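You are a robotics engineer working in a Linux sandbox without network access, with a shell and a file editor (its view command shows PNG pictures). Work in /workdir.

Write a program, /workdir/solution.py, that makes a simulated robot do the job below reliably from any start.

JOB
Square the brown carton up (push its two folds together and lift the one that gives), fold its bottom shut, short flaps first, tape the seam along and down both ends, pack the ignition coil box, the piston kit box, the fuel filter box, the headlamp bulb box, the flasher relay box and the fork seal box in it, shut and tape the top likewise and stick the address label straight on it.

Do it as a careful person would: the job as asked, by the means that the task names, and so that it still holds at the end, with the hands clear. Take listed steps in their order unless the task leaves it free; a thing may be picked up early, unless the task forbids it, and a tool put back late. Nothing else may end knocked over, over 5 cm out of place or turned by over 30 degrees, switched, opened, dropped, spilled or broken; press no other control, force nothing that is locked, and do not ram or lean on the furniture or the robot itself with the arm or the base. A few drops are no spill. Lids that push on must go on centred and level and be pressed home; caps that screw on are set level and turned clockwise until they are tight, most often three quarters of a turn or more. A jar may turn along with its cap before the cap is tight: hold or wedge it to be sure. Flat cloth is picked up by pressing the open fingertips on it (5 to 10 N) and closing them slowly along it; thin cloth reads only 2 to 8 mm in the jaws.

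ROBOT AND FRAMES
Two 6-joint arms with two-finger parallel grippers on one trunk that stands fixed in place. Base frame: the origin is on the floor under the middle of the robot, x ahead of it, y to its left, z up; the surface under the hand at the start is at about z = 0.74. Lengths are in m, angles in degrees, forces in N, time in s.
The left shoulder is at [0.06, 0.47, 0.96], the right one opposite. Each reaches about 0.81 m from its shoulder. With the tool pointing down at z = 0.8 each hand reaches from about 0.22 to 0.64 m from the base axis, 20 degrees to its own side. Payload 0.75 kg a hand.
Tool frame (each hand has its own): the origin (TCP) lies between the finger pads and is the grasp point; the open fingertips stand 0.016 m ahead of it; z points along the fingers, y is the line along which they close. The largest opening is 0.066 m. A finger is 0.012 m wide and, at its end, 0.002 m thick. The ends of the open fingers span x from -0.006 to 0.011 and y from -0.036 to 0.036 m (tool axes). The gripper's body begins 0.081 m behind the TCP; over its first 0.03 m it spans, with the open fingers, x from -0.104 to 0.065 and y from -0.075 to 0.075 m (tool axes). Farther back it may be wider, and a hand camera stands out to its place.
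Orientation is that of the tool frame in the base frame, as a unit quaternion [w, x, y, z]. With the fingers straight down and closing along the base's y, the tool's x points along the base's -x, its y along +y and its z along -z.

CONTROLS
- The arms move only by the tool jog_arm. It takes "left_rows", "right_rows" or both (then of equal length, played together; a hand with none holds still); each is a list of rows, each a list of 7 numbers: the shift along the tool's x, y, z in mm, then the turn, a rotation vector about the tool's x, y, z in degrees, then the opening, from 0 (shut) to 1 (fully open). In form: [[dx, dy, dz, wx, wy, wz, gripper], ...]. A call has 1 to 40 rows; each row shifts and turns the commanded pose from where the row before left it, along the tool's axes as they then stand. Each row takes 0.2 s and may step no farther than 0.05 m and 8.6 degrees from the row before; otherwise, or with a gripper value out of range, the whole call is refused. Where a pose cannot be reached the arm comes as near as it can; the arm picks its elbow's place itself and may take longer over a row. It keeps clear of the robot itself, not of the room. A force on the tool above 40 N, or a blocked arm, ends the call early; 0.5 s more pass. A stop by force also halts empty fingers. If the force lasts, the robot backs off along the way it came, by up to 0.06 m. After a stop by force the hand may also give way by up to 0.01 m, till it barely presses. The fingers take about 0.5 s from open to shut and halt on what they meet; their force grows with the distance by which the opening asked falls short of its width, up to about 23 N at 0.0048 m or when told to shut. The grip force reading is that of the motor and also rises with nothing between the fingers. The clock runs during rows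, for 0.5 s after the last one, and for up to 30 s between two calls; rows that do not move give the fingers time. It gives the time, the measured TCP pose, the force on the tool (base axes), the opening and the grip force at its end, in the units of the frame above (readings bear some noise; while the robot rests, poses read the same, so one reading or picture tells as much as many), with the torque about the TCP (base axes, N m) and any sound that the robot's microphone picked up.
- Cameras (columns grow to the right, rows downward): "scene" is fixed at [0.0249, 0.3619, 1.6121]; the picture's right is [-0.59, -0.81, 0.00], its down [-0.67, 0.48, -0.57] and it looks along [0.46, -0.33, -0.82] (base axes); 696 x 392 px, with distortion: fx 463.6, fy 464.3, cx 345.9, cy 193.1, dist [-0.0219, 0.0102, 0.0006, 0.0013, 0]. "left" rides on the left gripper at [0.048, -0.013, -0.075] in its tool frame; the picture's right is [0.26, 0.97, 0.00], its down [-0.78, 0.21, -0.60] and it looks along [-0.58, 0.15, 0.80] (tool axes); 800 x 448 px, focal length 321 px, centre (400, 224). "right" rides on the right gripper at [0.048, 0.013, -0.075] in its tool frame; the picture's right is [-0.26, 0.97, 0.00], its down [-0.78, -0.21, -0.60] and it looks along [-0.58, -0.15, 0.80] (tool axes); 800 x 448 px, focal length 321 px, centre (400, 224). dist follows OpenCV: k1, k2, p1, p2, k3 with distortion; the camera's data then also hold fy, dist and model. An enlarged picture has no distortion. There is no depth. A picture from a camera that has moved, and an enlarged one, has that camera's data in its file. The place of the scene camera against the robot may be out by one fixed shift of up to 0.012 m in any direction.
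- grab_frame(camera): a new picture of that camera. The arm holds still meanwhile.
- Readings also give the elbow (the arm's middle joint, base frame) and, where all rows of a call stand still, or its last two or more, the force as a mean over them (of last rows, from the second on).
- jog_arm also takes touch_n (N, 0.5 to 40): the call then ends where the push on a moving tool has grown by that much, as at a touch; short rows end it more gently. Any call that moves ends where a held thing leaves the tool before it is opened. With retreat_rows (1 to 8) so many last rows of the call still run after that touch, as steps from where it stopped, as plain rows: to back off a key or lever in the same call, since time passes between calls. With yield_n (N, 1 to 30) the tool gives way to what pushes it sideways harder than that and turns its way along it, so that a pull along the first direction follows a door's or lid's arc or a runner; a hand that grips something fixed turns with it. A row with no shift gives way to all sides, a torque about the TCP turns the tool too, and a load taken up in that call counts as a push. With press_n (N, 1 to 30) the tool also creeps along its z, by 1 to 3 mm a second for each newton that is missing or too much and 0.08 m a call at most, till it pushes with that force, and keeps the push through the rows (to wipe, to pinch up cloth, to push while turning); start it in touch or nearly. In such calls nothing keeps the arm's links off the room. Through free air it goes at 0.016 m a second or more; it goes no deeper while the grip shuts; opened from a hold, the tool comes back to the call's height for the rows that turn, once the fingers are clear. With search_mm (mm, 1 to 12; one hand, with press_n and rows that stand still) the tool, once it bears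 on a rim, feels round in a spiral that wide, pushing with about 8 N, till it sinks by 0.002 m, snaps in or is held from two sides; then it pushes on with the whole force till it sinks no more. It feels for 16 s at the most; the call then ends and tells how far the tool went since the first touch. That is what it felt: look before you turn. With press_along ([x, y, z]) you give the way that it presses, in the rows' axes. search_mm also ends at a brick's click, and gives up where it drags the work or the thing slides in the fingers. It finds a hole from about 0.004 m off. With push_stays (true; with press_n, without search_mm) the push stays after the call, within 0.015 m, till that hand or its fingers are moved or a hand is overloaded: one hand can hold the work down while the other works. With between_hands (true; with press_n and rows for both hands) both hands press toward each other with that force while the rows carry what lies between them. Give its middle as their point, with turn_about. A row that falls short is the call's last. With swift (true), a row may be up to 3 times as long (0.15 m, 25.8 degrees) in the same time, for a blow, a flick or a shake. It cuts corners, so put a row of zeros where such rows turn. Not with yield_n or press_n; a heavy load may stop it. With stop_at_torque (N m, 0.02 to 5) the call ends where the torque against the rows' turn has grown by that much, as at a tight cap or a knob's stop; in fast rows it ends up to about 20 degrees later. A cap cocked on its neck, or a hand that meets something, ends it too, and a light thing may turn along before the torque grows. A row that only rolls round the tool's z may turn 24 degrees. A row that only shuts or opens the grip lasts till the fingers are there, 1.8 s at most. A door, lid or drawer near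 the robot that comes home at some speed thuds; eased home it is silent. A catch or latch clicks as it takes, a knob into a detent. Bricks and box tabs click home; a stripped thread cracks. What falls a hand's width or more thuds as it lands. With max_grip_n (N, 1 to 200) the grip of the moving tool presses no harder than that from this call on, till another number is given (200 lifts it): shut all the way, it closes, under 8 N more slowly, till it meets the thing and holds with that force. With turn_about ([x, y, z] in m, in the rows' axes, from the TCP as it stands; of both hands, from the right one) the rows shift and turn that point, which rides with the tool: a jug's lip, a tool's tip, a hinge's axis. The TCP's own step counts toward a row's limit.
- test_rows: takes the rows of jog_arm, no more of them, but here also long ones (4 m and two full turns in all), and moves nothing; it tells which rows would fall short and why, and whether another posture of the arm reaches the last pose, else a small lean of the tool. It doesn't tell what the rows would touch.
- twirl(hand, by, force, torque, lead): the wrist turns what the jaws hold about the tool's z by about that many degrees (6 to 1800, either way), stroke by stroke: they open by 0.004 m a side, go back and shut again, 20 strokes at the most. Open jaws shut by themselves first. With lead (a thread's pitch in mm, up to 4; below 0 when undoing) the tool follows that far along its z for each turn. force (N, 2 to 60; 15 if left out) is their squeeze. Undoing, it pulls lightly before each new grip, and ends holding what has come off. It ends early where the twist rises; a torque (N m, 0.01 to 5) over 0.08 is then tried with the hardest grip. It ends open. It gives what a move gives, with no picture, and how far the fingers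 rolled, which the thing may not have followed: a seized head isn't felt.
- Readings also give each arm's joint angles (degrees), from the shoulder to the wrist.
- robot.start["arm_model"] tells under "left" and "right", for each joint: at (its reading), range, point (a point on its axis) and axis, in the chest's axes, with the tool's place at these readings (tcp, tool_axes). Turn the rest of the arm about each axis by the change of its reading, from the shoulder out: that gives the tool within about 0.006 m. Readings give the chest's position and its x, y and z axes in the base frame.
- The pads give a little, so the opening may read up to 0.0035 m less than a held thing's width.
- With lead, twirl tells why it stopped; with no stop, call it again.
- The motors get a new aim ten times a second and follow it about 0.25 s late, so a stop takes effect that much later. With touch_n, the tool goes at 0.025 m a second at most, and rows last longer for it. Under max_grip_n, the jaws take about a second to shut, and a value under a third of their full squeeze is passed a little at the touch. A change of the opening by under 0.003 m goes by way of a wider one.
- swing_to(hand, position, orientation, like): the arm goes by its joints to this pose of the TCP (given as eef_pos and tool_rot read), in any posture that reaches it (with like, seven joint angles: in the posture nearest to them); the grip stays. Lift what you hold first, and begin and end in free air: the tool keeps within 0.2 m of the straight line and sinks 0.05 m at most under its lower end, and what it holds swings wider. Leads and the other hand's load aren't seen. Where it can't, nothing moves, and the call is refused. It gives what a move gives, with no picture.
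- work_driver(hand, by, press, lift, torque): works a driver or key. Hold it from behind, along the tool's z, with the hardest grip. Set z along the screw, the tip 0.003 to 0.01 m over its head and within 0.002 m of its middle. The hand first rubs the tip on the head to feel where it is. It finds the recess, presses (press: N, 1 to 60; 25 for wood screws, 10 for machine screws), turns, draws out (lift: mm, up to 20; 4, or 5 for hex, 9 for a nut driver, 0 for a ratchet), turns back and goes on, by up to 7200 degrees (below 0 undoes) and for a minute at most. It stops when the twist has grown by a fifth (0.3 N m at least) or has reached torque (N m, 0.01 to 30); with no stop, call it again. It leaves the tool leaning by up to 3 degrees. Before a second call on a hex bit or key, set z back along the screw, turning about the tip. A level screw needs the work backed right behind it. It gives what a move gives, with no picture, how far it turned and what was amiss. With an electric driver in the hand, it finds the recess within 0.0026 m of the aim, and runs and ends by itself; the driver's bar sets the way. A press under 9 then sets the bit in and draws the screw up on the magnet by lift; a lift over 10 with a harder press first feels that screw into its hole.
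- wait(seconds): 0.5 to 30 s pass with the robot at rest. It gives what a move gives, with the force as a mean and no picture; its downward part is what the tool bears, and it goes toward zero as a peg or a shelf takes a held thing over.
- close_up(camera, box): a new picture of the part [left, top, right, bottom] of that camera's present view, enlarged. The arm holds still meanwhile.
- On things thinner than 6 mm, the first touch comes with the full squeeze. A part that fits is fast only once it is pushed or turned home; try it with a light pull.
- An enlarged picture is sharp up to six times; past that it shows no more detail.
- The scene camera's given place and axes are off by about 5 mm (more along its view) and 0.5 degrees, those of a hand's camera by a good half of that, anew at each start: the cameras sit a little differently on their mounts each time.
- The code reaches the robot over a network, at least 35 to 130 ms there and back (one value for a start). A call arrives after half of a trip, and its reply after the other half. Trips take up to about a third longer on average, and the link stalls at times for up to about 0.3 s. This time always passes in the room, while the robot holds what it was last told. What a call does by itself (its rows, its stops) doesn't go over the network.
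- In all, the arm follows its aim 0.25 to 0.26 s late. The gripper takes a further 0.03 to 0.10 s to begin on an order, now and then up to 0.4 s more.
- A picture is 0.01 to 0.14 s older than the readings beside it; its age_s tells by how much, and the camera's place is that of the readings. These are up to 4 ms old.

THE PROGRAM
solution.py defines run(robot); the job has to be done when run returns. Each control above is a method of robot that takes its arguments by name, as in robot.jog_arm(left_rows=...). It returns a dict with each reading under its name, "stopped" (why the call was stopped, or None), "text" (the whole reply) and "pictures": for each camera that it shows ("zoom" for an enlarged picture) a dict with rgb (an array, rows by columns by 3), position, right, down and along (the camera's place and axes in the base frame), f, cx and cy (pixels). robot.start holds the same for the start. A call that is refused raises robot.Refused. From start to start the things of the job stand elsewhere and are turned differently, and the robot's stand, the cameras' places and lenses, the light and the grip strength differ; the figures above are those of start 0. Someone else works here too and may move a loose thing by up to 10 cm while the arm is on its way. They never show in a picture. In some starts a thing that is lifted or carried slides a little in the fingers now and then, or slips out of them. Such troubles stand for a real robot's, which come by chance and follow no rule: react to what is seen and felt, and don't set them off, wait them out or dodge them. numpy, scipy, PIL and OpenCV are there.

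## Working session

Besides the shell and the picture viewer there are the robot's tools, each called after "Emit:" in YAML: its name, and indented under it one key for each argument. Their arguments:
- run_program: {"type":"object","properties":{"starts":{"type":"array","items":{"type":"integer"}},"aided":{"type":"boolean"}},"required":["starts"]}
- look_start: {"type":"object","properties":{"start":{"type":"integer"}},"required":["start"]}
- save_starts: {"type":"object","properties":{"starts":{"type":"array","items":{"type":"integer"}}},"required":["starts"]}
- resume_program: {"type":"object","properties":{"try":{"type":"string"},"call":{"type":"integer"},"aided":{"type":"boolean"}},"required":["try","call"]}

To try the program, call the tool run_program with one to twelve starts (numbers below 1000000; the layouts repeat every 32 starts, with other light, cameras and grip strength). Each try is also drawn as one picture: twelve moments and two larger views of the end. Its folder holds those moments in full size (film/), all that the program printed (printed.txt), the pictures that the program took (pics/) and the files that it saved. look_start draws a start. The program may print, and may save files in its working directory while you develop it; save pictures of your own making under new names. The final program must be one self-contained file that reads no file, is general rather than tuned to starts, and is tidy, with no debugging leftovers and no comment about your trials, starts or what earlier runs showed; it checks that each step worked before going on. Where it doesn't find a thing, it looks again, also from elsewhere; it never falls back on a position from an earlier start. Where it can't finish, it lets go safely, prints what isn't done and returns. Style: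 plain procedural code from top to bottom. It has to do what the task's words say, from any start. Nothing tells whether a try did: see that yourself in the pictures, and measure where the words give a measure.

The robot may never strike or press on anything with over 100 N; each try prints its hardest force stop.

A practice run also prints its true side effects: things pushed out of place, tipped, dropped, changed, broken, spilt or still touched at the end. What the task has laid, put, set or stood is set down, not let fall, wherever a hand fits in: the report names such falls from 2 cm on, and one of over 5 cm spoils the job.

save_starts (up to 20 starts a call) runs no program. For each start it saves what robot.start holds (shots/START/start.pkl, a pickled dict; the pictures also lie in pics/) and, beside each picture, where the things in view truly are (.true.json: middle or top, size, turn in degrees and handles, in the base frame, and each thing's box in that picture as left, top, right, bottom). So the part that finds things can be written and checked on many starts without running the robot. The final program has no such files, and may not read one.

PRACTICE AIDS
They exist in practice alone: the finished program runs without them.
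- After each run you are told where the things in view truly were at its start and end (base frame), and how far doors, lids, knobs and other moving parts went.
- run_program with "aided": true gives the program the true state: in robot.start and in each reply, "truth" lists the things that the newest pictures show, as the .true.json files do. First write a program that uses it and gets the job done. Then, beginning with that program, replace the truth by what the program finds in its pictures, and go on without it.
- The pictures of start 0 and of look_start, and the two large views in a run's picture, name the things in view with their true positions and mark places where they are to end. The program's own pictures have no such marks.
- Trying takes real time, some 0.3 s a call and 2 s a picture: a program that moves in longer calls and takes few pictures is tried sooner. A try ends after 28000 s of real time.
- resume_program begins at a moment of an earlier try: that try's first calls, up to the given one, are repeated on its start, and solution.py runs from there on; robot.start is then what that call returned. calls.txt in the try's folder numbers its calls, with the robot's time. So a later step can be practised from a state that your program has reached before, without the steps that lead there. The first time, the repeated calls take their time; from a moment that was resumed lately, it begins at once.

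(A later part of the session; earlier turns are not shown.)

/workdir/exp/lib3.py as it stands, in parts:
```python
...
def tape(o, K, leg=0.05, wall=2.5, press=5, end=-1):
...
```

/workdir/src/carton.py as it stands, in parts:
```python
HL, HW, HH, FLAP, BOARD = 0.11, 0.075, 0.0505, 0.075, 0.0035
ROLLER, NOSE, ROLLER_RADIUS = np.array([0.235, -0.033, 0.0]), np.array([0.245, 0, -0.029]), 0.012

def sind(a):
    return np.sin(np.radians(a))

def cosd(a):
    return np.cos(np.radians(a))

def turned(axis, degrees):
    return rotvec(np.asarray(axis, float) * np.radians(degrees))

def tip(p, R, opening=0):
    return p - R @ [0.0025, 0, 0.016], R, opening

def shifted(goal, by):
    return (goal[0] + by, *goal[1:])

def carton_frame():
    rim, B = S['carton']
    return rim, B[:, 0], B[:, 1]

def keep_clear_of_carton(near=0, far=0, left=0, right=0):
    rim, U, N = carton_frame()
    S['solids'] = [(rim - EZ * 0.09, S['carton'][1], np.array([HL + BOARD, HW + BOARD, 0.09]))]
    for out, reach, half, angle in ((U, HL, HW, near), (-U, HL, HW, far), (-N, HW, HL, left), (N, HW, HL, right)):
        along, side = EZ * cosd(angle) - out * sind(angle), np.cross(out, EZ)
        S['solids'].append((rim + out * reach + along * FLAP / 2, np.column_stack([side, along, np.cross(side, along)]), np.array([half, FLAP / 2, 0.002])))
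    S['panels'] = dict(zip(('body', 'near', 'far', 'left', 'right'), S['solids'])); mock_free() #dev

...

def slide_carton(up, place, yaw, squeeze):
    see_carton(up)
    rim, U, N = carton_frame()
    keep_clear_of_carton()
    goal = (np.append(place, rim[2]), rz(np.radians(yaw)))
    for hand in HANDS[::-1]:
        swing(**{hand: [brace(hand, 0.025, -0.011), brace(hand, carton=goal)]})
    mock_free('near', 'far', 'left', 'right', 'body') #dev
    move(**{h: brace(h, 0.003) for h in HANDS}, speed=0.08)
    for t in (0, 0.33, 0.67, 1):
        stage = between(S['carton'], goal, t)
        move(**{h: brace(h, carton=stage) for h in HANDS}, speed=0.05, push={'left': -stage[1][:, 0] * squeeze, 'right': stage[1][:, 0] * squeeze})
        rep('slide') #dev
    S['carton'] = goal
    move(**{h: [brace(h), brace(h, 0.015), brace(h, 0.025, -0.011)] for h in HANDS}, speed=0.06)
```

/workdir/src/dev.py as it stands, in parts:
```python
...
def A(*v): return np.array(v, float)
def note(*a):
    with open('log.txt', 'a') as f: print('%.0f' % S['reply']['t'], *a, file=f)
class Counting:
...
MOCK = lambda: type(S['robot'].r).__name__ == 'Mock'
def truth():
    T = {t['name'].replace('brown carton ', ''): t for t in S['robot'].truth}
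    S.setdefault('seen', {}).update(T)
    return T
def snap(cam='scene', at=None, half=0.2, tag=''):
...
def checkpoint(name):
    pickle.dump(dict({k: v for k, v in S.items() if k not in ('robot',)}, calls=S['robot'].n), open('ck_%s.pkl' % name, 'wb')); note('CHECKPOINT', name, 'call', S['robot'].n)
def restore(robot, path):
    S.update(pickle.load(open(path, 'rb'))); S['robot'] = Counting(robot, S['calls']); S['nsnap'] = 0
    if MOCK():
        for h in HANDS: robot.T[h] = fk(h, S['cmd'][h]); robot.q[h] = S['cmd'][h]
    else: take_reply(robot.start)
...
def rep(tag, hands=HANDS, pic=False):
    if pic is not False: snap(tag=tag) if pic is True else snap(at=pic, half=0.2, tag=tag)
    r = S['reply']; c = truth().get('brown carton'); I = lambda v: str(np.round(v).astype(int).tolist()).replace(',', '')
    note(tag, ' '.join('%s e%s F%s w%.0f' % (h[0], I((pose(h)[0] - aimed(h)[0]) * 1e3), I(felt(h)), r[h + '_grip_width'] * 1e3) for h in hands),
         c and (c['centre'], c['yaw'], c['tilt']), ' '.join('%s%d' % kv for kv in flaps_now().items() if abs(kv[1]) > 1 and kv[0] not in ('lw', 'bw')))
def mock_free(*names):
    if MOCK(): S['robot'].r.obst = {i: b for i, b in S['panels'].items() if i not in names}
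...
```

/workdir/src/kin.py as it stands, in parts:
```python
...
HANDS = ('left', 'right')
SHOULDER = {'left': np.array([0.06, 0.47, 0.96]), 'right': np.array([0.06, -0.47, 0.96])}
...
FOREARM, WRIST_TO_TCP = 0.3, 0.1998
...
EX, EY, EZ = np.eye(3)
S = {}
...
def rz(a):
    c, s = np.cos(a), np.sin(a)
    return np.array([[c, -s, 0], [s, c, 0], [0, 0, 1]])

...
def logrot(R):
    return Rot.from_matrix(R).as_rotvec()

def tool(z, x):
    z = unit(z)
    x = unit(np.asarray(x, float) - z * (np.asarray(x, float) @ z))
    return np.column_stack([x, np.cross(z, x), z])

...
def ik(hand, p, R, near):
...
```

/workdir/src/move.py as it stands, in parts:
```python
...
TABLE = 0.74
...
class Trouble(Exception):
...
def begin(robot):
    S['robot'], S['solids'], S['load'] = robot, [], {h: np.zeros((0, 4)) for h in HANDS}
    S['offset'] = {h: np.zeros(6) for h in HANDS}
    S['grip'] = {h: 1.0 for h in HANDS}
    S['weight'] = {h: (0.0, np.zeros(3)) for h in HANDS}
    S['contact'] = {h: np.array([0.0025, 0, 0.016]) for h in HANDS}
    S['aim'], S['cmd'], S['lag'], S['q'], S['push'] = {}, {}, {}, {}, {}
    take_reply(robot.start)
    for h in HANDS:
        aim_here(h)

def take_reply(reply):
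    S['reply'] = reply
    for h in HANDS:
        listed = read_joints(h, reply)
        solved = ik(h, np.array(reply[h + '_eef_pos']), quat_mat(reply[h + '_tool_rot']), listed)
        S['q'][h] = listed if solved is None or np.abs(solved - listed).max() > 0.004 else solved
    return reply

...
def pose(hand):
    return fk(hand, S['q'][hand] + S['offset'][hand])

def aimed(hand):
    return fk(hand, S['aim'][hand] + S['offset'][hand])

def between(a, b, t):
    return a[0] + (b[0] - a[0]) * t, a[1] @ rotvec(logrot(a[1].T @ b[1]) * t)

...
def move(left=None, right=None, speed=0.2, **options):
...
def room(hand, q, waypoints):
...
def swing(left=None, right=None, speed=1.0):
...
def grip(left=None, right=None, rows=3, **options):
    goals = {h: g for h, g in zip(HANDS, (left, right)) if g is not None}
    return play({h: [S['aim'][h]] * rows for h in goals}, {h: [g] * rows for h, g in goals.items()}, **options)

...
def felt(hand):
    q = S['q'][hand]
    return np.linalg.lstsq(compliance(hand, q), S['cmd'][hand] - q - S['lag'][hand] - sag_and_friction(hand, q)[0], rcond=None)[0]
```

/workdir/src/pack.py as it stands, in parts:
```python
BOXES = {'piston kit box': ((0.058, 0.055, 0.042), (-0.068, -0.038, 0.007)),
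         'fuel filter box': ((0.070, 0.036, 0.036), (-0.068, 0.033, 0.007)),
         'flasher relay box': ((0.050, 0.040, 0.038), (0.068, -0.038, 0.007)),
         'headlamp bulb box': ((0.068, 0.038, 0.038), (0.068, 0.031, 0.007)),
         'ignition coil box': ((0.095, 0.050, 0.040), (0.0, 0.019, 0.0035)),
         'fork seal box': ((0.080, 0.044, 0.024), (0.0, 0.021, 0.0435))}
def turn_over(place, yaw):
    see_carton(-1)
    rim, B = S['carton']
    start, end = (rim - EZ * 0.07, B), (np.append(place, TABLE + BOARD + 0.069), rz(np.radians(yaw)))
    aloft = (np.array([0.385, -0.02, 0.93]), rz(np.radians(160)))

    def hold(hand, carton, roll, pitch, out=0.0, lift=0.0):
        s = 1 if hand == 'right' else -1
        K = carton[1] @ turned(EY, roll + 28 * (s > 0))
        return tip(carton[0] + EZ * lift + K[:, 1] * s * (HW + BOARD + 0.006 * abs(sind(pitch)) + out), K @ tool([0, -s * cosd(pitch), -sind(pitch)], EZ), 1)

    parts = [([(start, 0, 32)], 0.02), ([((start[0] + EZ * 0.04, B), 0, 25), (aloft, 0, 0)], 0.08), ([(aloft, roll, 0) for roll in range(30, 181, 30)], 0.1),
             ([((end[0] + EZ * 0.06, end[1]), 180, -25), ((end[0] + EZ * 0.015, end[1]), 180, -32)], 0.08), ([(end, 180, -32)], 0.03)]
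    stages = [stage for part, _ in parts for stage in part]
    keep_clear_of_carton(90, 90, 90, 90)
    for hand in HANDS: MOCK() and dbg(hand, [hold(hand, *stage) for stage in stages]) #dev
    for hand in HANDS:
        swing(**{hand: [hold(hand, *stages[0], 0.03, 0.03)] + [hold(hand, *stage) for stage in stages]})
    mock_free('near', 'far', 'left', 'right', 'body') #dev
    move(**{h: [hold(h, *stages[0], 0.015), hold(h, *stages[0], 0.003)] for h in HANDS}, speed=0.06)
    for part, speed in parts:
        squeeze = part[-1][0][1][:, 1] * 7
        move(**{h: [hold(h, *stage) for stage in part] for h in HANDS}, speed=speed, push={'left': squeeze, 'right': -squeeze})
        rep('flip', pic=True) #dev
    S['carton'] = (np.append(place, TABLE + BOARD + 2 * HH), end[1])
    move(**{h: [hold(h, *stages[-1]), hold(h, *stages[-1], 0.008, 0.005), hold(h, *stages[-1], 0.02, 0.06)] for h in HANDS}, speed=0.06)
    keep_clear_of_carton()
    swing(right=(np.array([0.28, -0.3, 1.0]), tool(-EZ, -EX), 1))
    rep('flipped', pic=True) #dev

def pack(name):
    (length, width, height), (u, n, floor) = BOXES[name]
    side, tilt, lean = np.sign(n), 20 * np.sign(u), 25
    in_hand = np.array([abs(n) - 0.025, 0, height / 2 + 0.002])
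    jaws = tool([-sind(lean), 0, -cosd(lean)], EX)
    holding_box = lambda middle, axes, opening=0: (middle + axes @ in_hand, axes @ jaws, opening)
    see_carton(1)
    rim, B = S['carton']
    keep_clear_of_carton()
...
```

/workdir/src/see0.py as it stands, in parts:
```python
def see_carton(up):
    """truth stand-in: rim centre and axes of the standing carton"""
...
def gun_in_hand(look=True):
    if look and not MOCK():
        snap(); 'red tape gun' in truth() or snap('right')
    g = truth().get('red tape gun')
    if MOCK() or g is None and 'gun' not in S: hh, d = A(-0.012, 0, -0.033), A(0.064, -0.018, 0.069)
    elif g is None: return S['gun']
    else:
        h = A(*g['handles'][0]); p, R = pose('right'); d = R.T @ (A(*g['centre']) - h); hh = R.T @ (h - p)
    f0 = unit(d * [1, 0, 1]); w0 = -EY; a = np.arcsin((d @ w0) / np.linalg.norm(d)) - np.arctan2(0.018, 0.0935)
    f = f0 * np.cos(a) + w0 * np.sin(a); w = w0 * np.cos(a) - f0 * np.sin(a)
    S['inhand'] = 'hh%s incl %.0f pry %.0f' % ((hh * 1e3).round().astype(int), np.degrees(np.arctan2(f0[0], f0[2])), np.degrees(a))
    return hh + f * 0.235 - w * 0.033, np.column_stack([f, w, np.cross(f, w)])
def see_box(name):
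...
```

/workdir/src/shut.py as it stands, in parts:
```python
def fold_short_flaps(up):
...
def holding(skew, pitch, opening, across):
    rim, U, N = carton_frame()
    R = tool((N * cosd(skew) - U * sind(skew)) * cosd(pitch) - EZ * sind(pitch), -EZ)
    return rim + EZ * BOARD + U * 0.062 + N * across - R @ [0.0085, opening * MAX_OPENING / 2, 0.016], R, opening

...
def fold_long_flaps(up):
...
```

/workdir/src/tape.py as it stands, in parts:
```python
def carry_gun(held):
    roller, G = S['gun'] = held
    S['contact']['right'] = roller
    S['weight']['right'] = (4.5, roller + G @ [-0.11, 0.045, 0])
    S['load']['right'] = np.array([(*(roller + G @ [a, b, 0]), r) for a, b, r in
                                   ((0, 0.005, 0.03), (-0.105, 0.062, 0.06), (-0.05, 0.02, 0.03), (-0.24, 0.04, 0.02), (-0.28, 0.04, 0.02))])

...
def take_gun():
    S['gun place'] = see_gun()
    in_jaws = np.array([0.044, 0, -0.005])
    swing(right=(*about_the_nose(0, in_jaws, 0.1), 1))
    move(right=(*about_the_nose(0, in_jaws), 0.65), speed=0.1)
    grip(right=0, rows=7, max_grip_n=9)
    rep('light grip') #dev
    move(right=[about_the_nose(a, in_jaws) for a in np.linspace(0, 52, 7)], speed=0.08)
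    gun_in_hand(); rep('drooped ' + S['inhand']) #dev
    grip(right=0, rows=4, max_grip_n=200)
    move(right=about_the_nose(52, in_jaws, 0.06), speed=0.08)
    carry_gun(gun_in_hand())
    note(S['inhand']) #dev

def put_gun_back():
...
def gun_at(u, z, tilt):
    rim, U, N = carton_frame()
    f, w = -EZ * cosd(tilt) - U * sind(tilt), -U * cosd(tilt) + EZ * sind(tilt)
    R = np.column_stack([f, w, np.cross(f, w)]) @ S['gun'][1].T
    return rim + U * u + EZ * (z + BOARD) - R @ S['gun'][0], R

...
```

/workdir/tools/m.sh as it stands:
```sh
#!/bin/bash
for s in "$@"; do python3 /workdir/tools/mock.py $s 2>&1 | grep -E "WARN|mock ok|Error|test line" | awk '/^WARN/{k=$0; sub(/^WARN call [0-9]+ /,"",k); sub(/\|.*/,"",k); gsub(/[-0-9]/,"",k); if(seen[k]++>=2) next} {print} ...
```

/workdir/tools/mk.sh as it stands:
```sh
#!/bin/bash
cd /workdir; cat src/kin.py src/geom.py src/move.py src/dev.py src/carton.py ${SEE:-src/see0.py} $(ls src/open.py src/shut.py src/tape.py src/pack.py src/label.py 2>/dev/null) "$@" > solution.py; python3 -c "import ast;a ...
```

```bash
cd /workdir
cat > /tmp/scan.py <<'E'
import sys; sys.path.insert(0,'/workdir')
src=''.join(open('/workdir/src/%s.py'%n).read() for n in ('kin','geom','move','dev','carton','see0','shut','tape','pack'))
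exec(src)
def worst(hand, wps):
    best=None
    q0=ik(hand,*wps[0][:2],np.zeros(6))
    st=max(np.linalg.norm(w[0]-w[1][:,2]*WRIST_TO_TCP-SHOULDER[hand]) for w in wps)
    if q0 is None: return st,-9
    m=max(room(hand,(q+np.pi)%(2*np.pi)-np.pi,[w[:2] for w in wps]) for q in (q0,q0*[1,1,1,1,-1,1]+[0,0,0,np.pi,0,np.pi]))
    return st,m
def packways(rim,B):
    out=[]
    for name,((length,width,height),(u,n,floor)) in BOXES.items():
        side,tilt,lean=np.sign(n),20*np.sign(u),25
        in_hand=np.array([abs(n)-0.025,0,height/2+0.002]); jaws=tool([-sind(lean),0,-cosd(lean)],EX)
        inside=lambda u,n,z,tilt:(lambda m,a:(m+a@in_hand,a@jaws))(np.append(rim[:2],TABLE+z)+B@[u,n,0],B@turned(EY,-tilt)@rz(-side*np.pi/2))
        low=floor+height/2*cosd(tilt)+width/2*abs(sind(tilt)); u-=np.sign(u)*(height/2*abs(sind(tilt))+width/2*(1-cosd(tilt)))
        out.append([inside(0.04,0,0.225,-20),inside(0.02,n*0.5,0.165,-10),inside(u*0.4,n,0.12,tilt*0.5),inside(u,n,max(low+0.015,0.075),tilt),inside(u,n,low+0.002,tilt)])
    return out
def gunmodel(incl):
    f=A(sind(incl),0,cosd(incl)); w=-EY; hh=A(0,0,-0.027)-f*0.017
    return hh+f*0.235-w*0.033, np.column_stack([f,w,np.cross(f,w)])
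for x,y,yaw in ((0.39,0.015,138),(0.39,-0.05,147),(0.385,0.0,147),(0.375,-0.01,147),(0.375,0.0,150),(0.37,-0.02,147),(0.375,-0.01,152)):
    rim,B=S['carton']=(A(x,y,0.8445),rz(np.radians(yaw)))
    P=[worst('left',w) for w in packways(rim,B)]
    S['gun']=gunmodel(47); e=HL+BOARD+0.012
    T=[worst('right',[gun_at(-e-0.025,-0.04,-25),gun_at(-e,0.02,-25),gun_at(-0.1,0.012,0)]),worst('right',[gun_at(0,0.012,0),gun_at(0.1,0.012,25),gun_at(e+0.005,0,60),gun_at(e+0.005,-0.04,60),gun_at(e+0.02,-0.04,35)])]
    print(x,y,yaw,' '.join('%.3f/%d'%p for p in P),'|',' '.join('%.3f/%d'%p for p in T))
E
python3 /tmp/scan.py; grep -n "max_grip" -A3 runs/061_start3/calls.txt | cut -c1-300 | head; grep -n "grip" runs/061_start3/printed.txt | head -3
```

```text
0.39 0.015 138 0.575/12 0.551/17 0.596/6 0.572/13 0.562/16 0.561/18 | 0.542/34 0.670/-9
0.39 -0.05 147 0.641/-9 0.592/5 0.660/-9 0.612/-9 0.602/3 0.601/5 | 0.568/25 0.547/22
0.385 0.0 147 0.595/6 0.550/17 0.614/-4 0.571/13 0.561/16 0.560/18 | 0.579/22 0.596/7
0.375 -0.01 147 0.599/4 0.552/16 0.618/-4 0.572/13 0.562/15 0.561/18 | 0.567/26 0.588/10
0.375 0.0 150 0.593/6 0.541/19 0.612/-1 0.561/16 0.552/18 0.550/20 | 0.586/20 0.578/14
0.37 -0.02 147 0.605/-9 0.556/15 0.625/-1 0.577/12 0.567/14 0.566/17 | 0.560/28 0.579/13
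0.375 -0.01 152 0.604/2 0.547/17 0.622/-3 0.567/14 0.558/17 0.556/19 | 0.593/17 0.554/20
```

```bash
cd /workdir; sed -n '346,356p' runs/061_start3/calls.txt | cut -c1-260; head -c 600 runs/061_start3/printed.txt; cat exp/lib1.py exp/lib0.py exp/lib3.py | cut -c1-240; cat exp/e31.py | cut -c1-200
```

```text
346 589.2 s grab_frame
347 594.6 s jog_arm
348 600.2 s jog_arm
349 601.8 s jog_arm
350 605.3 s jog_arm
351 608.5 s jog_arm
352 608.5 s grab_frame
353 609.9 s jog_arm
354 611.2 s jog_arm
355 611.3 s grab_frame
356 611.3 s grab_frame
HL, HW, HH, FLAP, BOARD = 0.11, 0.075, 0.0505, 0.075, 0.0035
def panels(o, K, flaps, th=90):
    """boxes of the carton; K columns U,V,N; flaps {(end, side): degrees inward}; end -1 bottom; side 'r','l','f','b'"""
    U, V, N = K.T; out = {}
    d = U * cosd(th) + N * sind(th); m = -U * sind(th) + N * cosd(th); f = o - N * HW
    walls = {'f': (f, U, N, HL), 'b': (f + d * 2 * HW, U, -N, HL), 'r': (f + U * HL + d * HW, d, m, HW), 'l': (f - U * HL + d * HW, d, -m, HW)}
    for s, (c, a, inw, half) in walls.items():
        out['wall' + s] = (c, np.column_stack([a, V, inw]), A(half, HH, 0.002))
        for e in (-1, 1):
            g = flaps.get((e, s), 0); b = V * e * cosd(g) + inw * sind(g)
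            out['flap%s%+d' % (s, e)] = (c + V * e * HH + b * FLAP / 2, np.column_stack([a, b, np.cross(a, b)]), A(half - 0.004, FLAP / 2, 0.002))
    return out
def obst(*a, skip=(), **k):
    S['solids'] = list(panels(*a, **k).values()) if a else []
    if MOCK(): S['robot'].obst = {n: b for n, b in panels(*a, **k).items() if n not in skip} if a else {}
def flaps_now():
    T = truth()
    return {''.join(w[0] for w in n.split()[:2]): t['now'] for n, t in T.items() if 'now' in t and ('flap' in n or 'wall' in n)}
def rep(tag, hands=HANDS):
    r = S['reply']; T = truth(); c = T.get('brown carton')
    note(tag, ' '.join('%s e%s a%s F%s w%.0f' % (h[0], np.round((pose(h)[0] - aimed(h)[0]) * 1e3).astype(int), np.round(np.degrees(logrot(pose(h)[1] @ aimed(h)[1].T))).astype(int), np.round(felt(h)[:3]).astype(int), r[h + '_grip_width'] * 1
         c and (c['centre'], c['yaw'], c['tilt']), ' '.join('%s%d' % kv for kv in flaps_now().items() if abs(kv[1]) > 1))
def tip(p, R, opening=0):
    return (p - R @ [0.0025, 0, 0.016], R, opening)
def open_tube():
    slide([0.48, {3: 0.015, 5: 0.035, 0: 0.045, 1: 0.03}[S['k']]])
    c, u, v = frame(); u0, extra = 0.022, 0.006
    P = lambda a, b, z: c + u * a + v * b + EZ * z
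    RP = tool(v * sind(48) - EZ * cosd(48), u); low = -np.sign(RP[2, 1])
    H = lambda a, b, z: (P(a, b, z) - RP @ [0.0025, 0.002 * low, 0.016], RP, 0)
    F = arc(P, u, v, -0.108)
    swing(left=H(u0, -0.135, 0.06)[:2], right=F(0.268, 0.1))
    move(left=H(u0, -0.135, 0.025), right=F(0.268, 0.03)); move(left=H(u0, -0.135, 0.008), right=F(0.268, -0.002), speed=0.04); settle('left'); z0 = (pose('right')[0] - aimed('right')[0])[2] - 0.002; note('table', z0); F0 = F; F = lambda a,
    move(left=H(u0, -0.122, 0.007), speed=0.02)
    move(left=[H(u0, -0.121, 0.002), H(u0, -0.119, 0.0), H(u0 - 0.002, -0.120, -0.005)], speed=0.02); snap(); st('pressed')
    c, u, v = frame(); H0 = aimed('left')
    move(right=F(0.256 - extra, 0.003), speed=0.02)
    A_ = lambda a: F(0.11 + 0.148 * cosd(a) - extra, 0.002 + 0.148 * sind(a - 2) - 0.012 * sind(a))
    move(right=[A_(a) for a in (6, 10, 15)], speed=0.03); st('lift')
    move(left=[(H0[0] + v * 0.012, H0[1]), (H0[0] + v * 0.008 - u * 0.03 - EZ * 0.005, H0[1])], speed=0.02); st('along')
    B_ = lambda a: arc(P, u, v, -0.108 + 0.03 * min(1, max(0, (a - 40) / 50)), 22 + 0.2 * (a - 15))(0.11 + 0.148 * cosd(a) - extra * cosd(a) + 0.003 * sind(a) - 0.015 * sind(a) * cosd(a), 0.002 + 0.148 * sind(a - 2) - 0.015 * sind(a))
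    move(right=[B_(a) for a in range(20, 91, 5)], speed=0.06)
    move(left=(H0[0] + v * 0.008 - u * 0.02 - EZ * 0.006, H0[1]), speed=0.03)
    move(right=[B_(a) for a in np.linspace(90, 138, 10)], speed=0.08); take_reply(S['robot'].wait(seconds=6)); snap(); rep('sheared')
    move(right=[B_(a) for a in np.linspace(138, 88, 7)], speed=0.1)
    p, R = aimed('right'); move(right=[(p + u * 0.06 + EZ * 0.003, R), (p + u * 0.1 + EZ * 0.02, R)], speed=0.1)
    p, R = aimed('left'); move(left=[(p - v * 0.003 + EZ * 0.02, R), (p - v * 0.04 + EZ * 0.06, R), (p - v * 0.05 - u * 0.2 + EZ * 0.18, R)], speed=0.1)
    if MOCK(): S['robot'].truth.append(dict(name='brown carton back wall', now=115))
    snap(); rep('open')
def seam_frame(yaw):
    d = A(cosd(yaw), sind(yaw), 0); return np.column_stack([-d, -EZ, np.cross(d, EZ)])
def stand(goal, yaw, gam=0):
    snap(); c, u, v = frame(); th = 180 - truth()['back wall']['now']
    K0 = np.column_stack([u, v, EZ]); o0 = c + EZ * 0.002 + (u * cosd(th) + EZ * sind(th)) * 0.074
    obst(c + EZ * HW, K0, {}, th=th, skip=['flapb-1'])
    g = A(cosd(th) * 0.074, -HH - FLAP + 0.022, sind(th) * 0.074); G = tool([-sind(gam), cosd(gam), 0], [cosd(gam), sind(gam), 0])
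    hold = lambda o, K, back=0: (o + K @ (g - G[:, 2] * back), K @ G)
    p, R = aimed('right'); move(right=(p - v * 0.15 + EZ * 0.05, R))
    K1 = seam_frame(yaw); o1 = A(*goal, TABLE + HH + FLAP)
    Km = rz(-0.5) @ rotvec(u * -np.pi * 0.42) @ K0; om = A(0.40, -0.03, TABLE + 0.17)
    carry = [hold(o0 + EZ * 0.04, K0), hold(A(0.46, -0.01, TABLE + 0.17), rotvec(u * -np.pi / 6) @ K0), hold(om, Km), hold(o1 + EZ * 0.03, K1)]
    swing(right=[hold(o0 + EZ * 0.035, K0, 0.085)] + carry); rep("before"); move(right=hold(o0, K0, 0.05)); move(right=(*hold(o0, K0), 0.8), speed=0.08); rep("around"); grip(right=0, rows=4); rep('pinch'); obst()
    move(right=carry, speed=0.12); snap(); rep('carried')
    move(right=hold(o1 - EZ * 0.003, K1), speed=0.04); rep('down'); grip(right=0.5); move(right=hold(o1, K1, 0.07), speed=0.1); snap(at=o1, half=0.25); rep('stood')
    return o1, K1, th
def leaning(hand, p, extra, lean, x):
    to = unit((p - SHOULDER[hand]) * [1, 1, 0])
    return tool(-EZ + to * np.tan(np.radians(lean)) + extra, x)
def up(w, z): return (w[0] + EZ * z, *w[1:])
def short_flaps(o, K, top=125, r=0.05):
    U, V, N = K.T; rim = o + EZ * (HH - 0.003)
    side = {'left': 1, 'right': -1}
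    def pad(h, g, tilt, width, out=0.0):
        lean = 16 - 9 * np.clip((g - 30) / 60, 0, 1); s = side[h]; R = rotvec(np.cross(EZ, -U * s) * np.radians(tilt)) @ tool(-EZ * cosd(lean) + N * s * sind(lean), -N * s)
        p = rim + U * s * (HL - 0.0015 - r * sind(g) + (0.0035 + out) * cosd(g)) + EZ * (r * cosd(g) + 0.0035 * sind(g)) + N * s * 0.012
        return p - R @ [0.0025, np.sign(R[:, 1] @ U) * s * width / 2, 0.016], R, width / MAX_OPENING
    def pinch(h, g=0, opening=0): return (*pad(h, g, g, BOARD)[:2], opening)
    obst(o - U * cosd(73) * HW, K, {}, th=73, skip=['flapr-1', 'flapl-1'])
    for h in HANDS[::-1]: swing(**{h: [up(pinch(h, 0, 1), 0.045), pad(h, top, 0, 0.04)]})
    move(**{h: [pinch(h, 0, 1)] for h in HANDS}, speed=0.08); rep('around')
    grip(left=0, right=0, rows=5); snap(at=o, half=0.25); rep('pinched')
    obst(o, K, {}, skip=['flapr-1', 'flapl-1'])
    def fold(h, holder):
        hold = {holder: aimed(holder)} if holder else {}
        force_through(**{h: [pinch(h, 8), pinch(h, 15), pad(h, 19, 12, 0.018), pad(h, 24, 6, 0.03), pad(h, 30, 0, 0.04)]}, **hold); snap(); rep('fold 30')
        for g in (55, 80, 105, top):
            force_through(**{h: [pad(h, g - 12, 0, 0.04), pad(h, g, 0, 0.04)]}, **hold); rep('fold %d' % g)
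        take_reply(S['robot'].wait(seconds=5)); snap(at=o, half=0.25)
        move(**{h: up(pad(h, 100, 0, 0.04), 0.085)}, **hold, speed=0.08); snap(); rep('released')
    fold('left', 'right')
    RB = tool(-U * sind(40) - EZ * cosd(40), U); B = lambda out, z: tip(rim + U * (HL + out) + EZ * z, RB, 1)
    move(left=[B(0.03, 0.09), B(0.03, -0.015), B(0.007, -0.015)], speed=0.1); rep('braced')
    fold('right', None)
    move(left=[B(0.04, -0.01), B(0.04, 0.1)])
    swing(left=(A(0.3, 0.25, 1.05), DOWN), right=(A(0.3, -0.25, 1.05), DOWN)); snap(at=o, half=0.25); rep('end')
sind = lambda a: np.sin(np.radians(a))
cosd = lambda a: np.cos(np.radians(a))
def frame():
    T = truth(); c = T.get('brown carton')
    if c is None:
        t = T.get('front bottom flap')
        c = S['seen']['brown carton']
    yaw = np.radians(c['yaw']); u = A(np.cos(yaw), np.sin(yaw), 0)
    return A(*c['centre'][:2], 0.74), u, np.cross(EZ, u)
def slide(goal, yaw=-90):
    c, u, v = frame(); g = A(*goal, 0.74); ug = A(cosd(yaw), sind(yaw), 0); vg = np.cross(EZ, ug)
    R = tool([0.35, 0, -1], [-1, 0, 0])
    at = lambda c, u, v, z: dict(left=tip_pose(c - u * 0.05 - v * 0.03 + EZ * z, R), right=tip_pose(c + u * 0.19 - v * 0.03 + EZ * (z + 0.003), R))
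    move(**at(c, u, v, 0.04)); move(**at(c, u, v, 0.006), speed=0.04)
    d = g - c; d = d + unit(d) * 0.006
    move(**at(c + d, ug, vg, 0.006), speed=0.06)
    move(**{h: (aimed(h)[0] + EZ * 0.08, R) for h in HANDS}, speed=0.1)
    if MOCK(): S['robot'].truth[0]['centre'][:2] = goal; S['robot'].truth[0]['yaw'] = yaw
    move(left=(A(0.36, 0.25, 0.9), DOWN))
    snap(); carton_state()
def arc(P, u, v, vr, lean=22):
    RR = tool(-u * sind(lean) - EZ * cosd(lean), -v); side = int(np.sign(RR[:, 1] @ u))
    return lambda a, z: tip_pose(P(a, vr, z), RR, side)
def cs():
    T = truth(); c = T.get('brown carton'); w = [180 - t['now'] if 'back' in n else t['now'] for n, t in T.items() if 'wall' in n and 'now' in t]
    return 'c%s th%s' % (c and (c['centre'], c['yaw'], c['tilt']), w[:1])
def st(tag, hands=HANDS):
    r = S['reply']
    note(tag, ' '.join('%s e%s F%s' % (h[0], np.round((pose(h)[0] - aimed(h)[0]) * 1e3).astype(int), np.round(r[h + '_force']).astype(int)) for h in hands), cs())
def long_flaps(o, K, end=-1):
    U, V, N = K.T; rim = o + EZ * HH
    RW = tool(-N * cosd(72) - EZ * sind(72), -EZ); W = lambda z: tip(rim + N * 0.028 + EZ * z, RW, 1)
    F = lambda *a, **k: on_flap(o, K, *a, **k)
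    obst(o, K, {(end, 'r'): 70, (end, 'l'): 70})
    swing(right=W(0.05), left=[F('left', 0, 0.03, 0, 0.02), F('left', 90, -0.012, 30), holding(o, K, 70, 50, 0.6, -0.02)])
    obst(o, K, {}, skip=['flap%s%+d' % (s, end) for s in 'rlf'])
    move(right=W(0.03), left=F('left', 0, 0.02, 0, 0.002), speed=0.1); push({'right': -EZ * 6}, right=W(-0.008)); snap(); rep('shorts down')
    def press(h, steps):
        inward = N if h == 'left' else -N
        for g, over, pitch, force in steps:
            push({h: -EZ * force + inward * 2 * (g < 70)}, 0.06, **{h: F(h, g, over, pitch)}); snap(); rep('%s %d' % (h, g))
    first = [(g, 0.018, pitch, force) for g, pitch, force in ((0, 0, 7), (15, 0, 11), (30, 0, 12), (45, 3, 10), (62, 14, 8))]
    press('left', first)
    move(left=[F('left', 45, 0.018, 3, 0.002), F('left', 25, 0.018, 0, 0.012), F('left', 10, 0.0, 20, 0.012, -0.012), F('left', 15, -0.017, 35)], speed=0.1); snap(); rep('let up')
    press('left', [(35, -0.017, 35, 3), (55, -0.017, 35, 5), (75, -0.017, 35, 7), (90, -0.017, 35, 13)])
    grip(right=0.4); move(right=(W(0.06)[0] + N * 0.01 - U * 0.01, RW), speed=0.1); obst(o, K, {(end, s): 90 for s in 'rlf'}, skip=['flapf%+d' % end]); rep('out')
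    swing(right=[F('right', 0, 0.03, 0, 0.02), F('right', 84, 0.018, 35)]); obst(); move(right=F('right', 0, 0.02, 0, 0.002), speed=0.06)
    press('right', first + [(74, 0.018, 26, 9), (84, 0.018, 36, 14)])
    H = holding(o, K, 70, 50, 0.6, -0.02)
    move(left=[F('left', 90, -0.017, 35, 0.02), up(H, 0.02), up(H, 0.006)], speed=0.1); snap(); rep('over'); push({'left': -EZ * 20}, left=H); rep('across')
    move(right=[up(F('right', 84, 0.018, 36), 0.02), F('right', 90, -0.02, 36, 0.08)], speed=0.1); snap(at=o, half=0.25); rep('held')
def gun_at(K, p, t):
    U = K[:, 0]; f = -EZ * cosd(t) - U * sind(t); w = -U * cosd(t) + EZ * sind(t)
    R = np.column_stack([f, w, np.cross(f, w)]) @ S['gun'][1].T
    return p - R @ S['gun'][0], R
def tape(o, K, leg=0.05, wall=2.5, press=5, end=-1):
    U, V, N = K.T; top = o + EZ * (HH + BOARD); E, RR = HL + 0.002, 0.012; B = np.column_stack([U, N, EZ])
    def go(u, z, t, fu=0, fz=0, tag='', speed=0.03):
        p = top + U * u + EZ * z
        push({'right': (U * fu - EZ * fz, p)}, speed, right=gun_at(K, p, t))
        snap(at=top + U * u * 0.5 + EZ * 0.06, half=0.17, tag=tag); r, G = gun_in_hand(); q, R = pose('right'); c = truth().get('brown carton')
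        note('u%.0f z%.0f t%d' % (u * 1e3, z * 1e3, t), 'true', ((q + R @ r - p) @ B * 1e3).round().astype(int), 'rigid', ((q + R @ S['gun'][0] - p) @ B * 1e3).round().astype(int), 'felt', (felt('right') @ B).round(1),
             S['inhand'], c and (c['centre'], c['yaw']), ' '.join('%s%d' % kv for kv in flaps_now().items() if 'w' not in kv[0]), tag)
        return (q + R @ S['gun'][0] - top) @ U
    obst(o, K, {(end, s): 90 for s in 'rlfb'}, skip=['flap%s%+d' % (s, end) for s in 'fbr'])
    swing(right=[gun_at(K, top - U * (E + 0.045) + EZ * 0.01, -12), gun_at(K, top, 0), gun_at(K, top + U * E, 55)], speed=0.7); snap(); S['gun'] = gun_in_hand()
    x = E + RR
    go(-x - 0.02, -leg, -25, speed=0.1); go(-x, -leg, -25); go(-x, -leg, -25, wall); go(-x, -0.012, -25, wall); go(-x, 0, -25, 1.5)
    go(-x + 0.004, 0.009, -25, 1.2); go(-E + 0.003, RR, -22, 0.7); go(-E + 0.01, RR, -20, 0.5, 2.5); go(-E + 0.03, RR, -15, 0.5, press); go(-0.04, RR, -5, 0.5, press); go(-0.005, RR, 0, 0.5, press, 'middle')
    H0, H1 = holding(o, K, 70, 50, 0.6, -0.02), holding(o, K, 10, 32, 0, -0.05)
    move(left=[up(H0, 0.02), up(H1, 0.02), up(H1, 0.004)], speed=0.1); push({'left': -EZ * 15}, left=H1); snap(); rep('aside')
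    go(0.05, RR, 20, 0.5, press); go(E - 0.02, RR, 40, 0.5, press); go(E, RR, 52, 0.5, 3)
    go(E + 0.009, 0.008, 55, 0, 1.5); go(x, 0, 57, -0.5, 1); go(x, -0.008, 58, -2, 0.5); go(x, -0.03, 58, -wall); go(x, -leg, 58, -wall, 0, 'near wall')
    for t in (50, 42, 34): go(x, -leg, t, -wall, 0, 'tilt')
    go(x + 0.02, -leg, 34, 0, 0, 'away'); go(x + 0.06, -leg, 34, 0, 0, 'away'); go(x + 0.06, 0.06, 20, 0, 0, 'away', speed=0.1); snap(at=top + U * E, half=0.15)
def stand(goal, yaw):
    snap(); c, u, v = frame(); T = truth(); th = 180 - T['back wall']['now'] if 'back wall' in T else T['right wall']['now']
    K0 = np.column_stack([u, v, EZ]); o0 = c + EZ * 0.002 + (u * cosd(th) + EZ * sind(th)) * 0.074
    obst(c + EZ * HW, K0, {}, th=th, skip=['flapb-1'])
    hold = lambda o, K, back=0: (o + K @ A(cosd(th) * 0.074, -HH - FLAP + 0.022 - back, sind(th) * 0.074), K @ tool(EY, EX))
    p, R = aimed('right'); move(right=(p - v * 0.15 + EZ * 0.05, R))
    K1 = seam_frame(yaw); o1 = A(*goal, TABLE + HH + FLAP)
    Km = rz(-0.5) @ rotvec(u * -np.pi * 0.42) @ K0
    carry = [hold(o0 + EZ * 0.04, K0), hold(A(0.45, -0.05, TABLE + 0.17), rotvec(u * -np.pi / 6) @ K0), hold(A(0.385, -0.07, TABLE + 0.17), Km), hold(o1 + EZ * 0.03, K1)]
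    swing(right=[hold(o0 + EZ * 0.035, K0, 0.085)] + carry); move(right=hold(o0, K0, 0.05)); move(right=(*hold(o0, K0), 0.8), speed=0.08); grip(right=0, rows=4); rep('pinch'); obst()
    move(right=carry, speed=0.12); move(right=hold(o1 - EZ * 0.002, K1), speed=0.04); rep('down'); grip(right=0.5); move(right=hold(o1, K1, 0.07), speed=0.1); snap(at=o1, half=0.25); rep('stood')
    return o1, K1
def short_flaps(end=-1, top=125, r=0.045):
    side = {'left': 1, 'right': -1}
    for h, b in (HANDS, HANDS[::-1]):
        snap(); o, K = carton_pose(end); U, V, N = K.T; rim = o + EZ * (HH - 0.003); s = side[h]
        def pad(g, shift=0.0):
            lean = 20 - 7 * np.clip((g - 30) / 60, 0, 1); R = rotvec(N * np.radians(12 * (s > 0))) @ tool(-EZ * cosd(lean) + N * s * sind(lean), -N * s)
            return tip(rim + U * (shift + s * (HL - 0.0015 - r * sind(g) + 0.0055 * cosd(g))) + EZ * (r * cosd(g) + 0.0035 * sind(g)) + N * s * 0.022 * np.clip(g / 60, 0.3, 1), R)
        def brace(out, z=-0.016):
            R = tool(-U * sind(38) - EZ * cosd(38), U) if s < 0 else rotvec(U * np.radians(-18)) @ tool(U * sind(33) - EZ * cosd(33), -U)
            return tip(rim - U * s * (HL + 0.006 + out) + EZ * z, R, 1)
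        obst(o, K, {(end, 'r'): 70 * (h == 'right')})
        swing(**{b: [brace(0.025, -0.008), brace(0)]}); swing(**{h: [pad(-20, s * 0.018), pad(top)]})
        obst(o, K, {}, skip=['flapr%+d' % end, 'flapl%+d' % end])
        move(**{h: pad(-20), b: brace(0)}, speed=0.08); snap(); rep('at')
        shift = 0.0
        for g in (0, 25, 50, 75, 100, top):
            f = (0.15 + 0.0006 * g) / r * (0.6 if g < 10 else 1)
            push({h: -(U * s * cosd(g) + EZ * sind(g)) * f, b: U * s * max(0, cosd(g)) * f * 0.8}, 0.05, **{h: [pad(g - 12, shift), pad(g, shift)], b: brace(0)}); snap(); rep('fold %d' % g)
            shift = (pose(b)[0] - aimed(b)[0]) @ U
        take_reply(S['robot'].wait(seconds=3)); snap(at=o, half=0.25)
        move(**{h: [pad(100, shift), up(pad(65, shift), 0.005), up(pad(30, shift + s * 0.02), 0.01)], b: [brace(0), brace(0.015), brace(0.025, -0.008)]}, speed=0.1); snap(); rep('released')
def run(robot):
    begin_known(robot, 3, 0, 0.5); S['robot'].n += 41
    S['carton'] = (A(0.395, -0.05, 0.916), rz(np.radians(145)))
    if MOCK(): move(right=(A(0.3, -0.2, 1.05), tool(-EZ, -EX)))
    fold_short_flaps(-1); fold_long_flaps(-1); checkpoint('shut'); take_gun(); checkpoint('gun'); tape_seam(-1)
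    snap(at=S['carton'][0], half=0.2); put_gun_back()
    rim, U, N = carton_frame()
    move(left=shifted(aimed('left'), EZ * 0.04)); swing(left=(A(0.35, 0.25, 1.05), tool(-EZ, -EX), 1)); snap(at=rim, half=0.15)
    swing(right=(rim - U * 0.16 + N * 0.05 + EZ * 0.0, tool(-EZ - N * 0.3, -U), 1)); snap('right')
    checkpoint('taped')
```

```bash
cd /workdir; python3 - <<'E'
s=open('src/move.py').read()
s=s.replace("""    S['reply'] = reply
""","""    S['reply'] = reply
    S['sounds'] += ' '.join(re.findall(r'heard:(.*)', reply['text']))
""")
s=s.replace("""    S['robot'], S['solids'], S['load'] = robot, [],""","""    S['robot'], S['sounds'], S['solids'], S['load'] = robot, '', [],""")
s+='''
def heard(sound):
    """Whether the sound came since the last time of asking."""
    sounds, S['sounds'] = S['sounds'], ''
    return sound in sounds
'''
open('src/move.py','w').write(s)
s=open('src/dev.py').read()
s=s.replace("S['robot'] = Counting(robot, S['calls']); S['nsnap'] = 0","S['robot'] = Counting(robot, S['calls']); S['nsnap'] = 0; S['sounds'] = ''")
s+='''
def record(cam, tag, **extra):
    if MOCK(): return
    pic = snap(cam, tag=tag)
    with open('rec.pkl', 'ab') as f:
        pickle.dump(dict(tag=tag, cam=cam, pic=dict(pic, rgb=cv2.imencode('.png', pic['rgb'])[1]), q=dict(S['q']), offset=S['offset'], truth=S['robot'].truth, carton=S.get('carton'), gun=S.get('gun'), grip=dict(S['grip']), **extra), f)
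'''
open('src/dev.py','w').write(s)
s=open('src/see0.py').read()
s=s.replace("return hh + f * 0.235 - w * 0.033, np","return hh + f * 0.235 - w * 0.033 + np.cross(f, w) * 0.0025, np")
s+='''def look_at_gun():
    record('left', 'gun'); carry_gun(gun_in_hand())
'''
open('src/see0.py','w').write(s)
s=open('src/carton.py').read()
s=s.replace("np.array([0.235, -0.033, 0.0])","np.array([0.235, -0.033, 0.0025])")
s=s[:s.index("def slide_carton")]+'''def on_long_wall(hand, carton, roll, pitch, out=0.0, lift=0.0):
    """Open fingertips against a long wall; carton is the point between the hands and the carton's axes."""
    side = 1 if hand == 'right' else -1
    K = carton[1] @ turned(EY, roll + 28 * (side > 0))
    return tip(carton[0] + EZ * lift + K[:, 1] * side * (HW + BOARD + 0.006 * abs(sind(pitch)) + out), K @ tool([0, -side * cosd(pitch), -sind(pitch)], EZ), 1)

def carry_between_hands(parts, squeeze):
    stages = [stage for part, _ in parts for stage in part]
    for hand in HANDS:
        swing(**{hand: [on_long_wall(hand, *stages[0], 0.025, 0.05)] + [on_long_wall(hand, *stage) for stage in stages]})
    mock_free('near', 'far', 'left', 'right', 'body') #dev
    move(**{h: [on_long_wall(h, *stages[0], 0.012, 0.008), on_long_wall(h, *stages[0], 0.003)] for h in HANDS}, speed=0.06)
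    for part, speed in parts:
        force = part[-1][0][1][:, 1] * squeeze
        move(**{h: [on_long_wall(h, *stage) for stage in part] for h in HANDS}, speed=speed, push={'left': force, 'right': -force})
        rep('carry', pic=True) #dev
    move(**{h: [on_long_wall(h, *stages[-1], *away) for away in ((0, 0), (0.008, 0.005), (0.02, 0.06))] for h in HANDS}, speed=0.06)

def slide_carton(up, place, yaw):
    for _ in range(3):
        see_carton(up)
        rim, B = S['carton']
        goal = (np.append(place, rim[2]), rz(np.radians(yaw)))
        note('slide off by', np.round((rim - goal[0]) * 1e3), np.degrees(logrot(goal[1].T @ B))[2].round(1)) #dev
        if np.linalg.norm(rim - goal[0]) < 0.01 and np.linalg.norm(logrot(goal[1].T @ B)) < np.radians(3):
            return
        keep_clear_of_carton()
        stages = [(between(shifted(S['carton'], -EZ * 0.033), shifted(goal, -EZ * 0.033), t), 180, -32) for t in (0, 0.5, 1)]
        carry_between_hands([(stages[:1], 0.02), (stages[1:], 0.05)], 9)
        S['carton'] = goal
'''
open('src/carton.py','w').write(s)
s=open('src/pack.py').read()
old=s[s.index("    def hold(hand"):s.index("def pack(")]
s=s.replace(old,'''    keep_clear_of_carton(90, 90, 90, 90)
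    carry_between_hands([([(start, 0, 32)], 0.02), ([(shifted(start, EZ * 0.04), 0, 25), (aloft, 0, 0)], 0.08), ([(aloft, roll, 0) for roll in range(30, 181, 30)], 0.1),
                         ([(shifted(end, EZ * 0.06), 180, -25), (shifted(end, EZ * 0.015), 180, -32)], 0.08), ([(end, 180, -32)], 0.03)], 7)
    S['carton'] = (np.append(place, TABLE + BOARD + 2 * HH), end[1])
    keep_clear_of_carton()
    swing(right=(np.array([0.28, -0.3, 1.0]), tool(-EZ, -EX), 1))

''').replace("rz(np.radians(160)))\n\n","rz(np.radians(160)))\n")
open('src/pack.py','w').write(s)
s=open('src/tape.py').read()
s=s[:s.index("def gun_at")]
s=s.replace("    grip(right=0, rows=7, max_grip_n=9)","    rep('at handle') #dev\n    grip(right=0, rows=7, max_grip_n=9)")
s+='''def gun_at(u, z, tilt, n=0.0):
    rim, U, N = carton_frame()
    f, w = -EZ * cosd(tilt) - U * sind(tilt), -U * cosd(tilt) + EZ * sind(tilt)
    R = np.column_stack([f, w, np.cross(f, w)]) @ S['gun'][1].T
    return rim + U * u + N * n + EZ * (z + BOARD) - R @ S['gun'][0], R

def roller_place():
    (rim, B), (p, R) = S['carton'], pose('right')
    return (p + R @ S['gun'][0] - rim - EZ * BOARD) @ B

def roll(*stages, along=0.0, down=0.0, speed=0.03):
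    move(right=[gun_at(*stage) for stage in stages], speed=speed, push={'right': carton_frame()[1] * along - EZ * down})
    rim, B = S['carton']; snap(at=rim + B @ [stages[-1][0] * 0.5, 0, 0.06], half=0.17); r, G = gun_in_hand(False); q, R = pose('right'); c = truth().get('brown carton'); I = lambda v: (np.array(v) * 1e3).round().astype(int) #dev
    note(' ', I(stages[-1][:2]), stages[-1][2], I(stages[-1][3:]), 'true', I((q + R @ r - rim - EZ * BOARD) @ B), 'rigid', I(roller_place()), 'felt', (felt('right') @ B).round(1), S['inhand'], c and (c['centre'][:2], c['yaw'])) #dev

def pried_onto(u):
    """The roller is known to lie at u: the gun has tipped that far between the jaws."""
    roller, G = S['gun']
    trailing = pose('right')[1] @ G[:, 1] @ carton_frame()[1]
    turn = turned(G[:, 2], np.clip(np.degrees((u - roller_place()[0]) / trailing / 0.2), -7, 7))
    pivot = roller - G @ [0.2, -0.033, 0]
    carry_gun((pivot + turn @ (roller - pivot), turn @ G))

def tape_far_end():
    end, r = HL + BOARD, ROLLER_RADIUS
    x = end + r
    for n, force in ((0, WALL), (-0.008, 5.5), (0.008, 5.5), (0, 7)):
        roll((-x - 0.02, 0.01, -20, n), (-x - 0.02, -0.037, -25, n), speed=0.08)
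        roll((-x - 0.004, -0.036, -25, n))
        heard('rip')
        roll((-x, -0.028, -25, n), along=force, speed=0.007)
        roll((-x, 0.003, -25, n), along=force)
        if heard('rip') or MOCK():
            pried_onto(-x)
            roll((-x, 0.0, -25, n), speed=0.003)
            roll((-x, r + 0.008, -20, n), (-end + 0.012, r + 0.008, 0, 0))
            return
        roll((-x - 0.004, 0.003, -25, n), speed=0.005)
    raise Trouble('the tape does not take on the end wall')

def tape_along(start, stop, tilts, look):
    r, found = ROLLER_RADIUS, 0.0
    for n in (0, -0.007, 0.007, -0.013, 0.013):
        if n:
            roll((stop, r + 0.007, tilts[1], found), (start - 0.005, r + 0.007, tilts[0], n))
            roll((start - 0.005, r, tilts[0], n), down=8, speed=0.006)
        heard('rip')
        roll((stop, r, tilts[1], n), along=1, down=7)
        if heard('rip') or MOCK():
            return
    raise Trouble('the tape does not take on the seam')

def tape_seam(up):
    see_carton(up)
    end, r = HL + BOARD, ROLLER_RADIUS
    swing(right=[gun_at(-0.1, 0.04, 0), gun_at(-end - 0.035, -0.04, -25), gun_at(0, 0, 0), gun_at(end, 0, 55)], speed=0.7)
    look_at_gun()
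    roll((-end - 0.03, 0.04, -10))
    tape_far_end()
    look_at_gun()
    roll((-end + 0.012, r + 0.004, 0))
    roll((-end + 0.012, r, 0), down=7, speed=0.004)
    look_at_gun()
    tape_along(-end + 0.012, -0.055, (0, 0), True)
    look_at_gun()
    tape_along(-0.055, -0.005, (0, 3), True)
    look_at_gun()
    across, aside = holding(70, 50, 0.6, -0.02), holding(10, 32, 0, -0.05)
    move(left=[shifted(across, EZ * 0.02), shifted(aside, EZ * 0.02), shifted(aside, EZ * 0.004)], speed=0.1)
    move(left=aside, speed=0.04, push={'left': -EZ * 15})
    record('left', 'aside') #dev
    checkpoint('aside%d' % up) #dev
    tape_along(-0.005, 0.05, (3, 12), False)
    tape_along(0.05, end - 0.01, (12, 25), False)
    tape_near_end()

def tape_near_end():
    end, r = HL + BOARD, ROLLER_RADIUS
    x = end + r
    roll((end - 0.01, r + 0.007, 25), speed=0.008)
    roll((x + 0.004, r + 0.005, 50, -0.003), speed=0.06)
    for n, force in ((-0.004, WALL), (-0.011, 5), (0.004, 5), (-0.018, 5)):
        roll((x + 0.005, -0.008, 60, n))
        heard('rip')
        roll((x, -0.009, 60, n), along=-force, speed=0.005)
        record('left', 'wall') #dev
        roll((x, -0.04, 60, n), along=-force)
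        if heard('rip') or MOCK():
            break
        roll((x + 0.015, -0.04, 60, n), speed=0.015)
    else:
        raise Trouble('the tape does not take on the end wall')
    for tilt in (52, 45, 39, 33, 27):
        roll((x, -0.04, tilt, n), along=-force)
        if heard('snap'):
            break
    roll((x + 0.015, -0.04, tilt, n))
    move(right=[gun_at(x + 0.02, -0.02, min(tilt, 35)), gun_at(x + 0.015, 0.04, 25, 0.06), gun_at(0.08, 0.05, 15, 0.14)], speed=0.08)
'''
open('src/tape.py','w').write(s)
open('exp/e40.py','w').write('''WALL = 3.5
def run(robot):
    restore(robot, '/workdir/runs/060_start3/ck_slid.pkl')
    slide_carton(1, [0.39, -0.05], 147)
    fold_short_flaps(1); fold_long_flaps(1); checkpoint('shut')
    take_gun(); checkpoint('gun')
    tape_seam(1)
    move(left=shifted(aimed('left'), EZ * 0.04)); put_gun_back(); checkpoint('taped')
    swing(left=(A(0.35, 0.25, 1.05), tool(-EZ, -EX), 1))
    rim, B = S['carton']; snap(at=rim + B @ [0.05, 0, -0.02], half=0.12, tag='near')
    swing(right=(rim + B @ [-0.16, 0.05, 0], tool(-EZ - B[:, 1] * 0.3, -B[:, 0]), 1)); snap('right', tag='far')
''')
E
tools/mk.sh exp/e40.py; tools/m.sh 3 | grep -v 'q5\|test line\|fold_'
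```

```text
WARN call 68 {'left jump': -2} | tape_seam move(left=[shifted(across, EZ * 0.02), shifted(aside, EZ * 0.02), shif
mock ok, t=217
```

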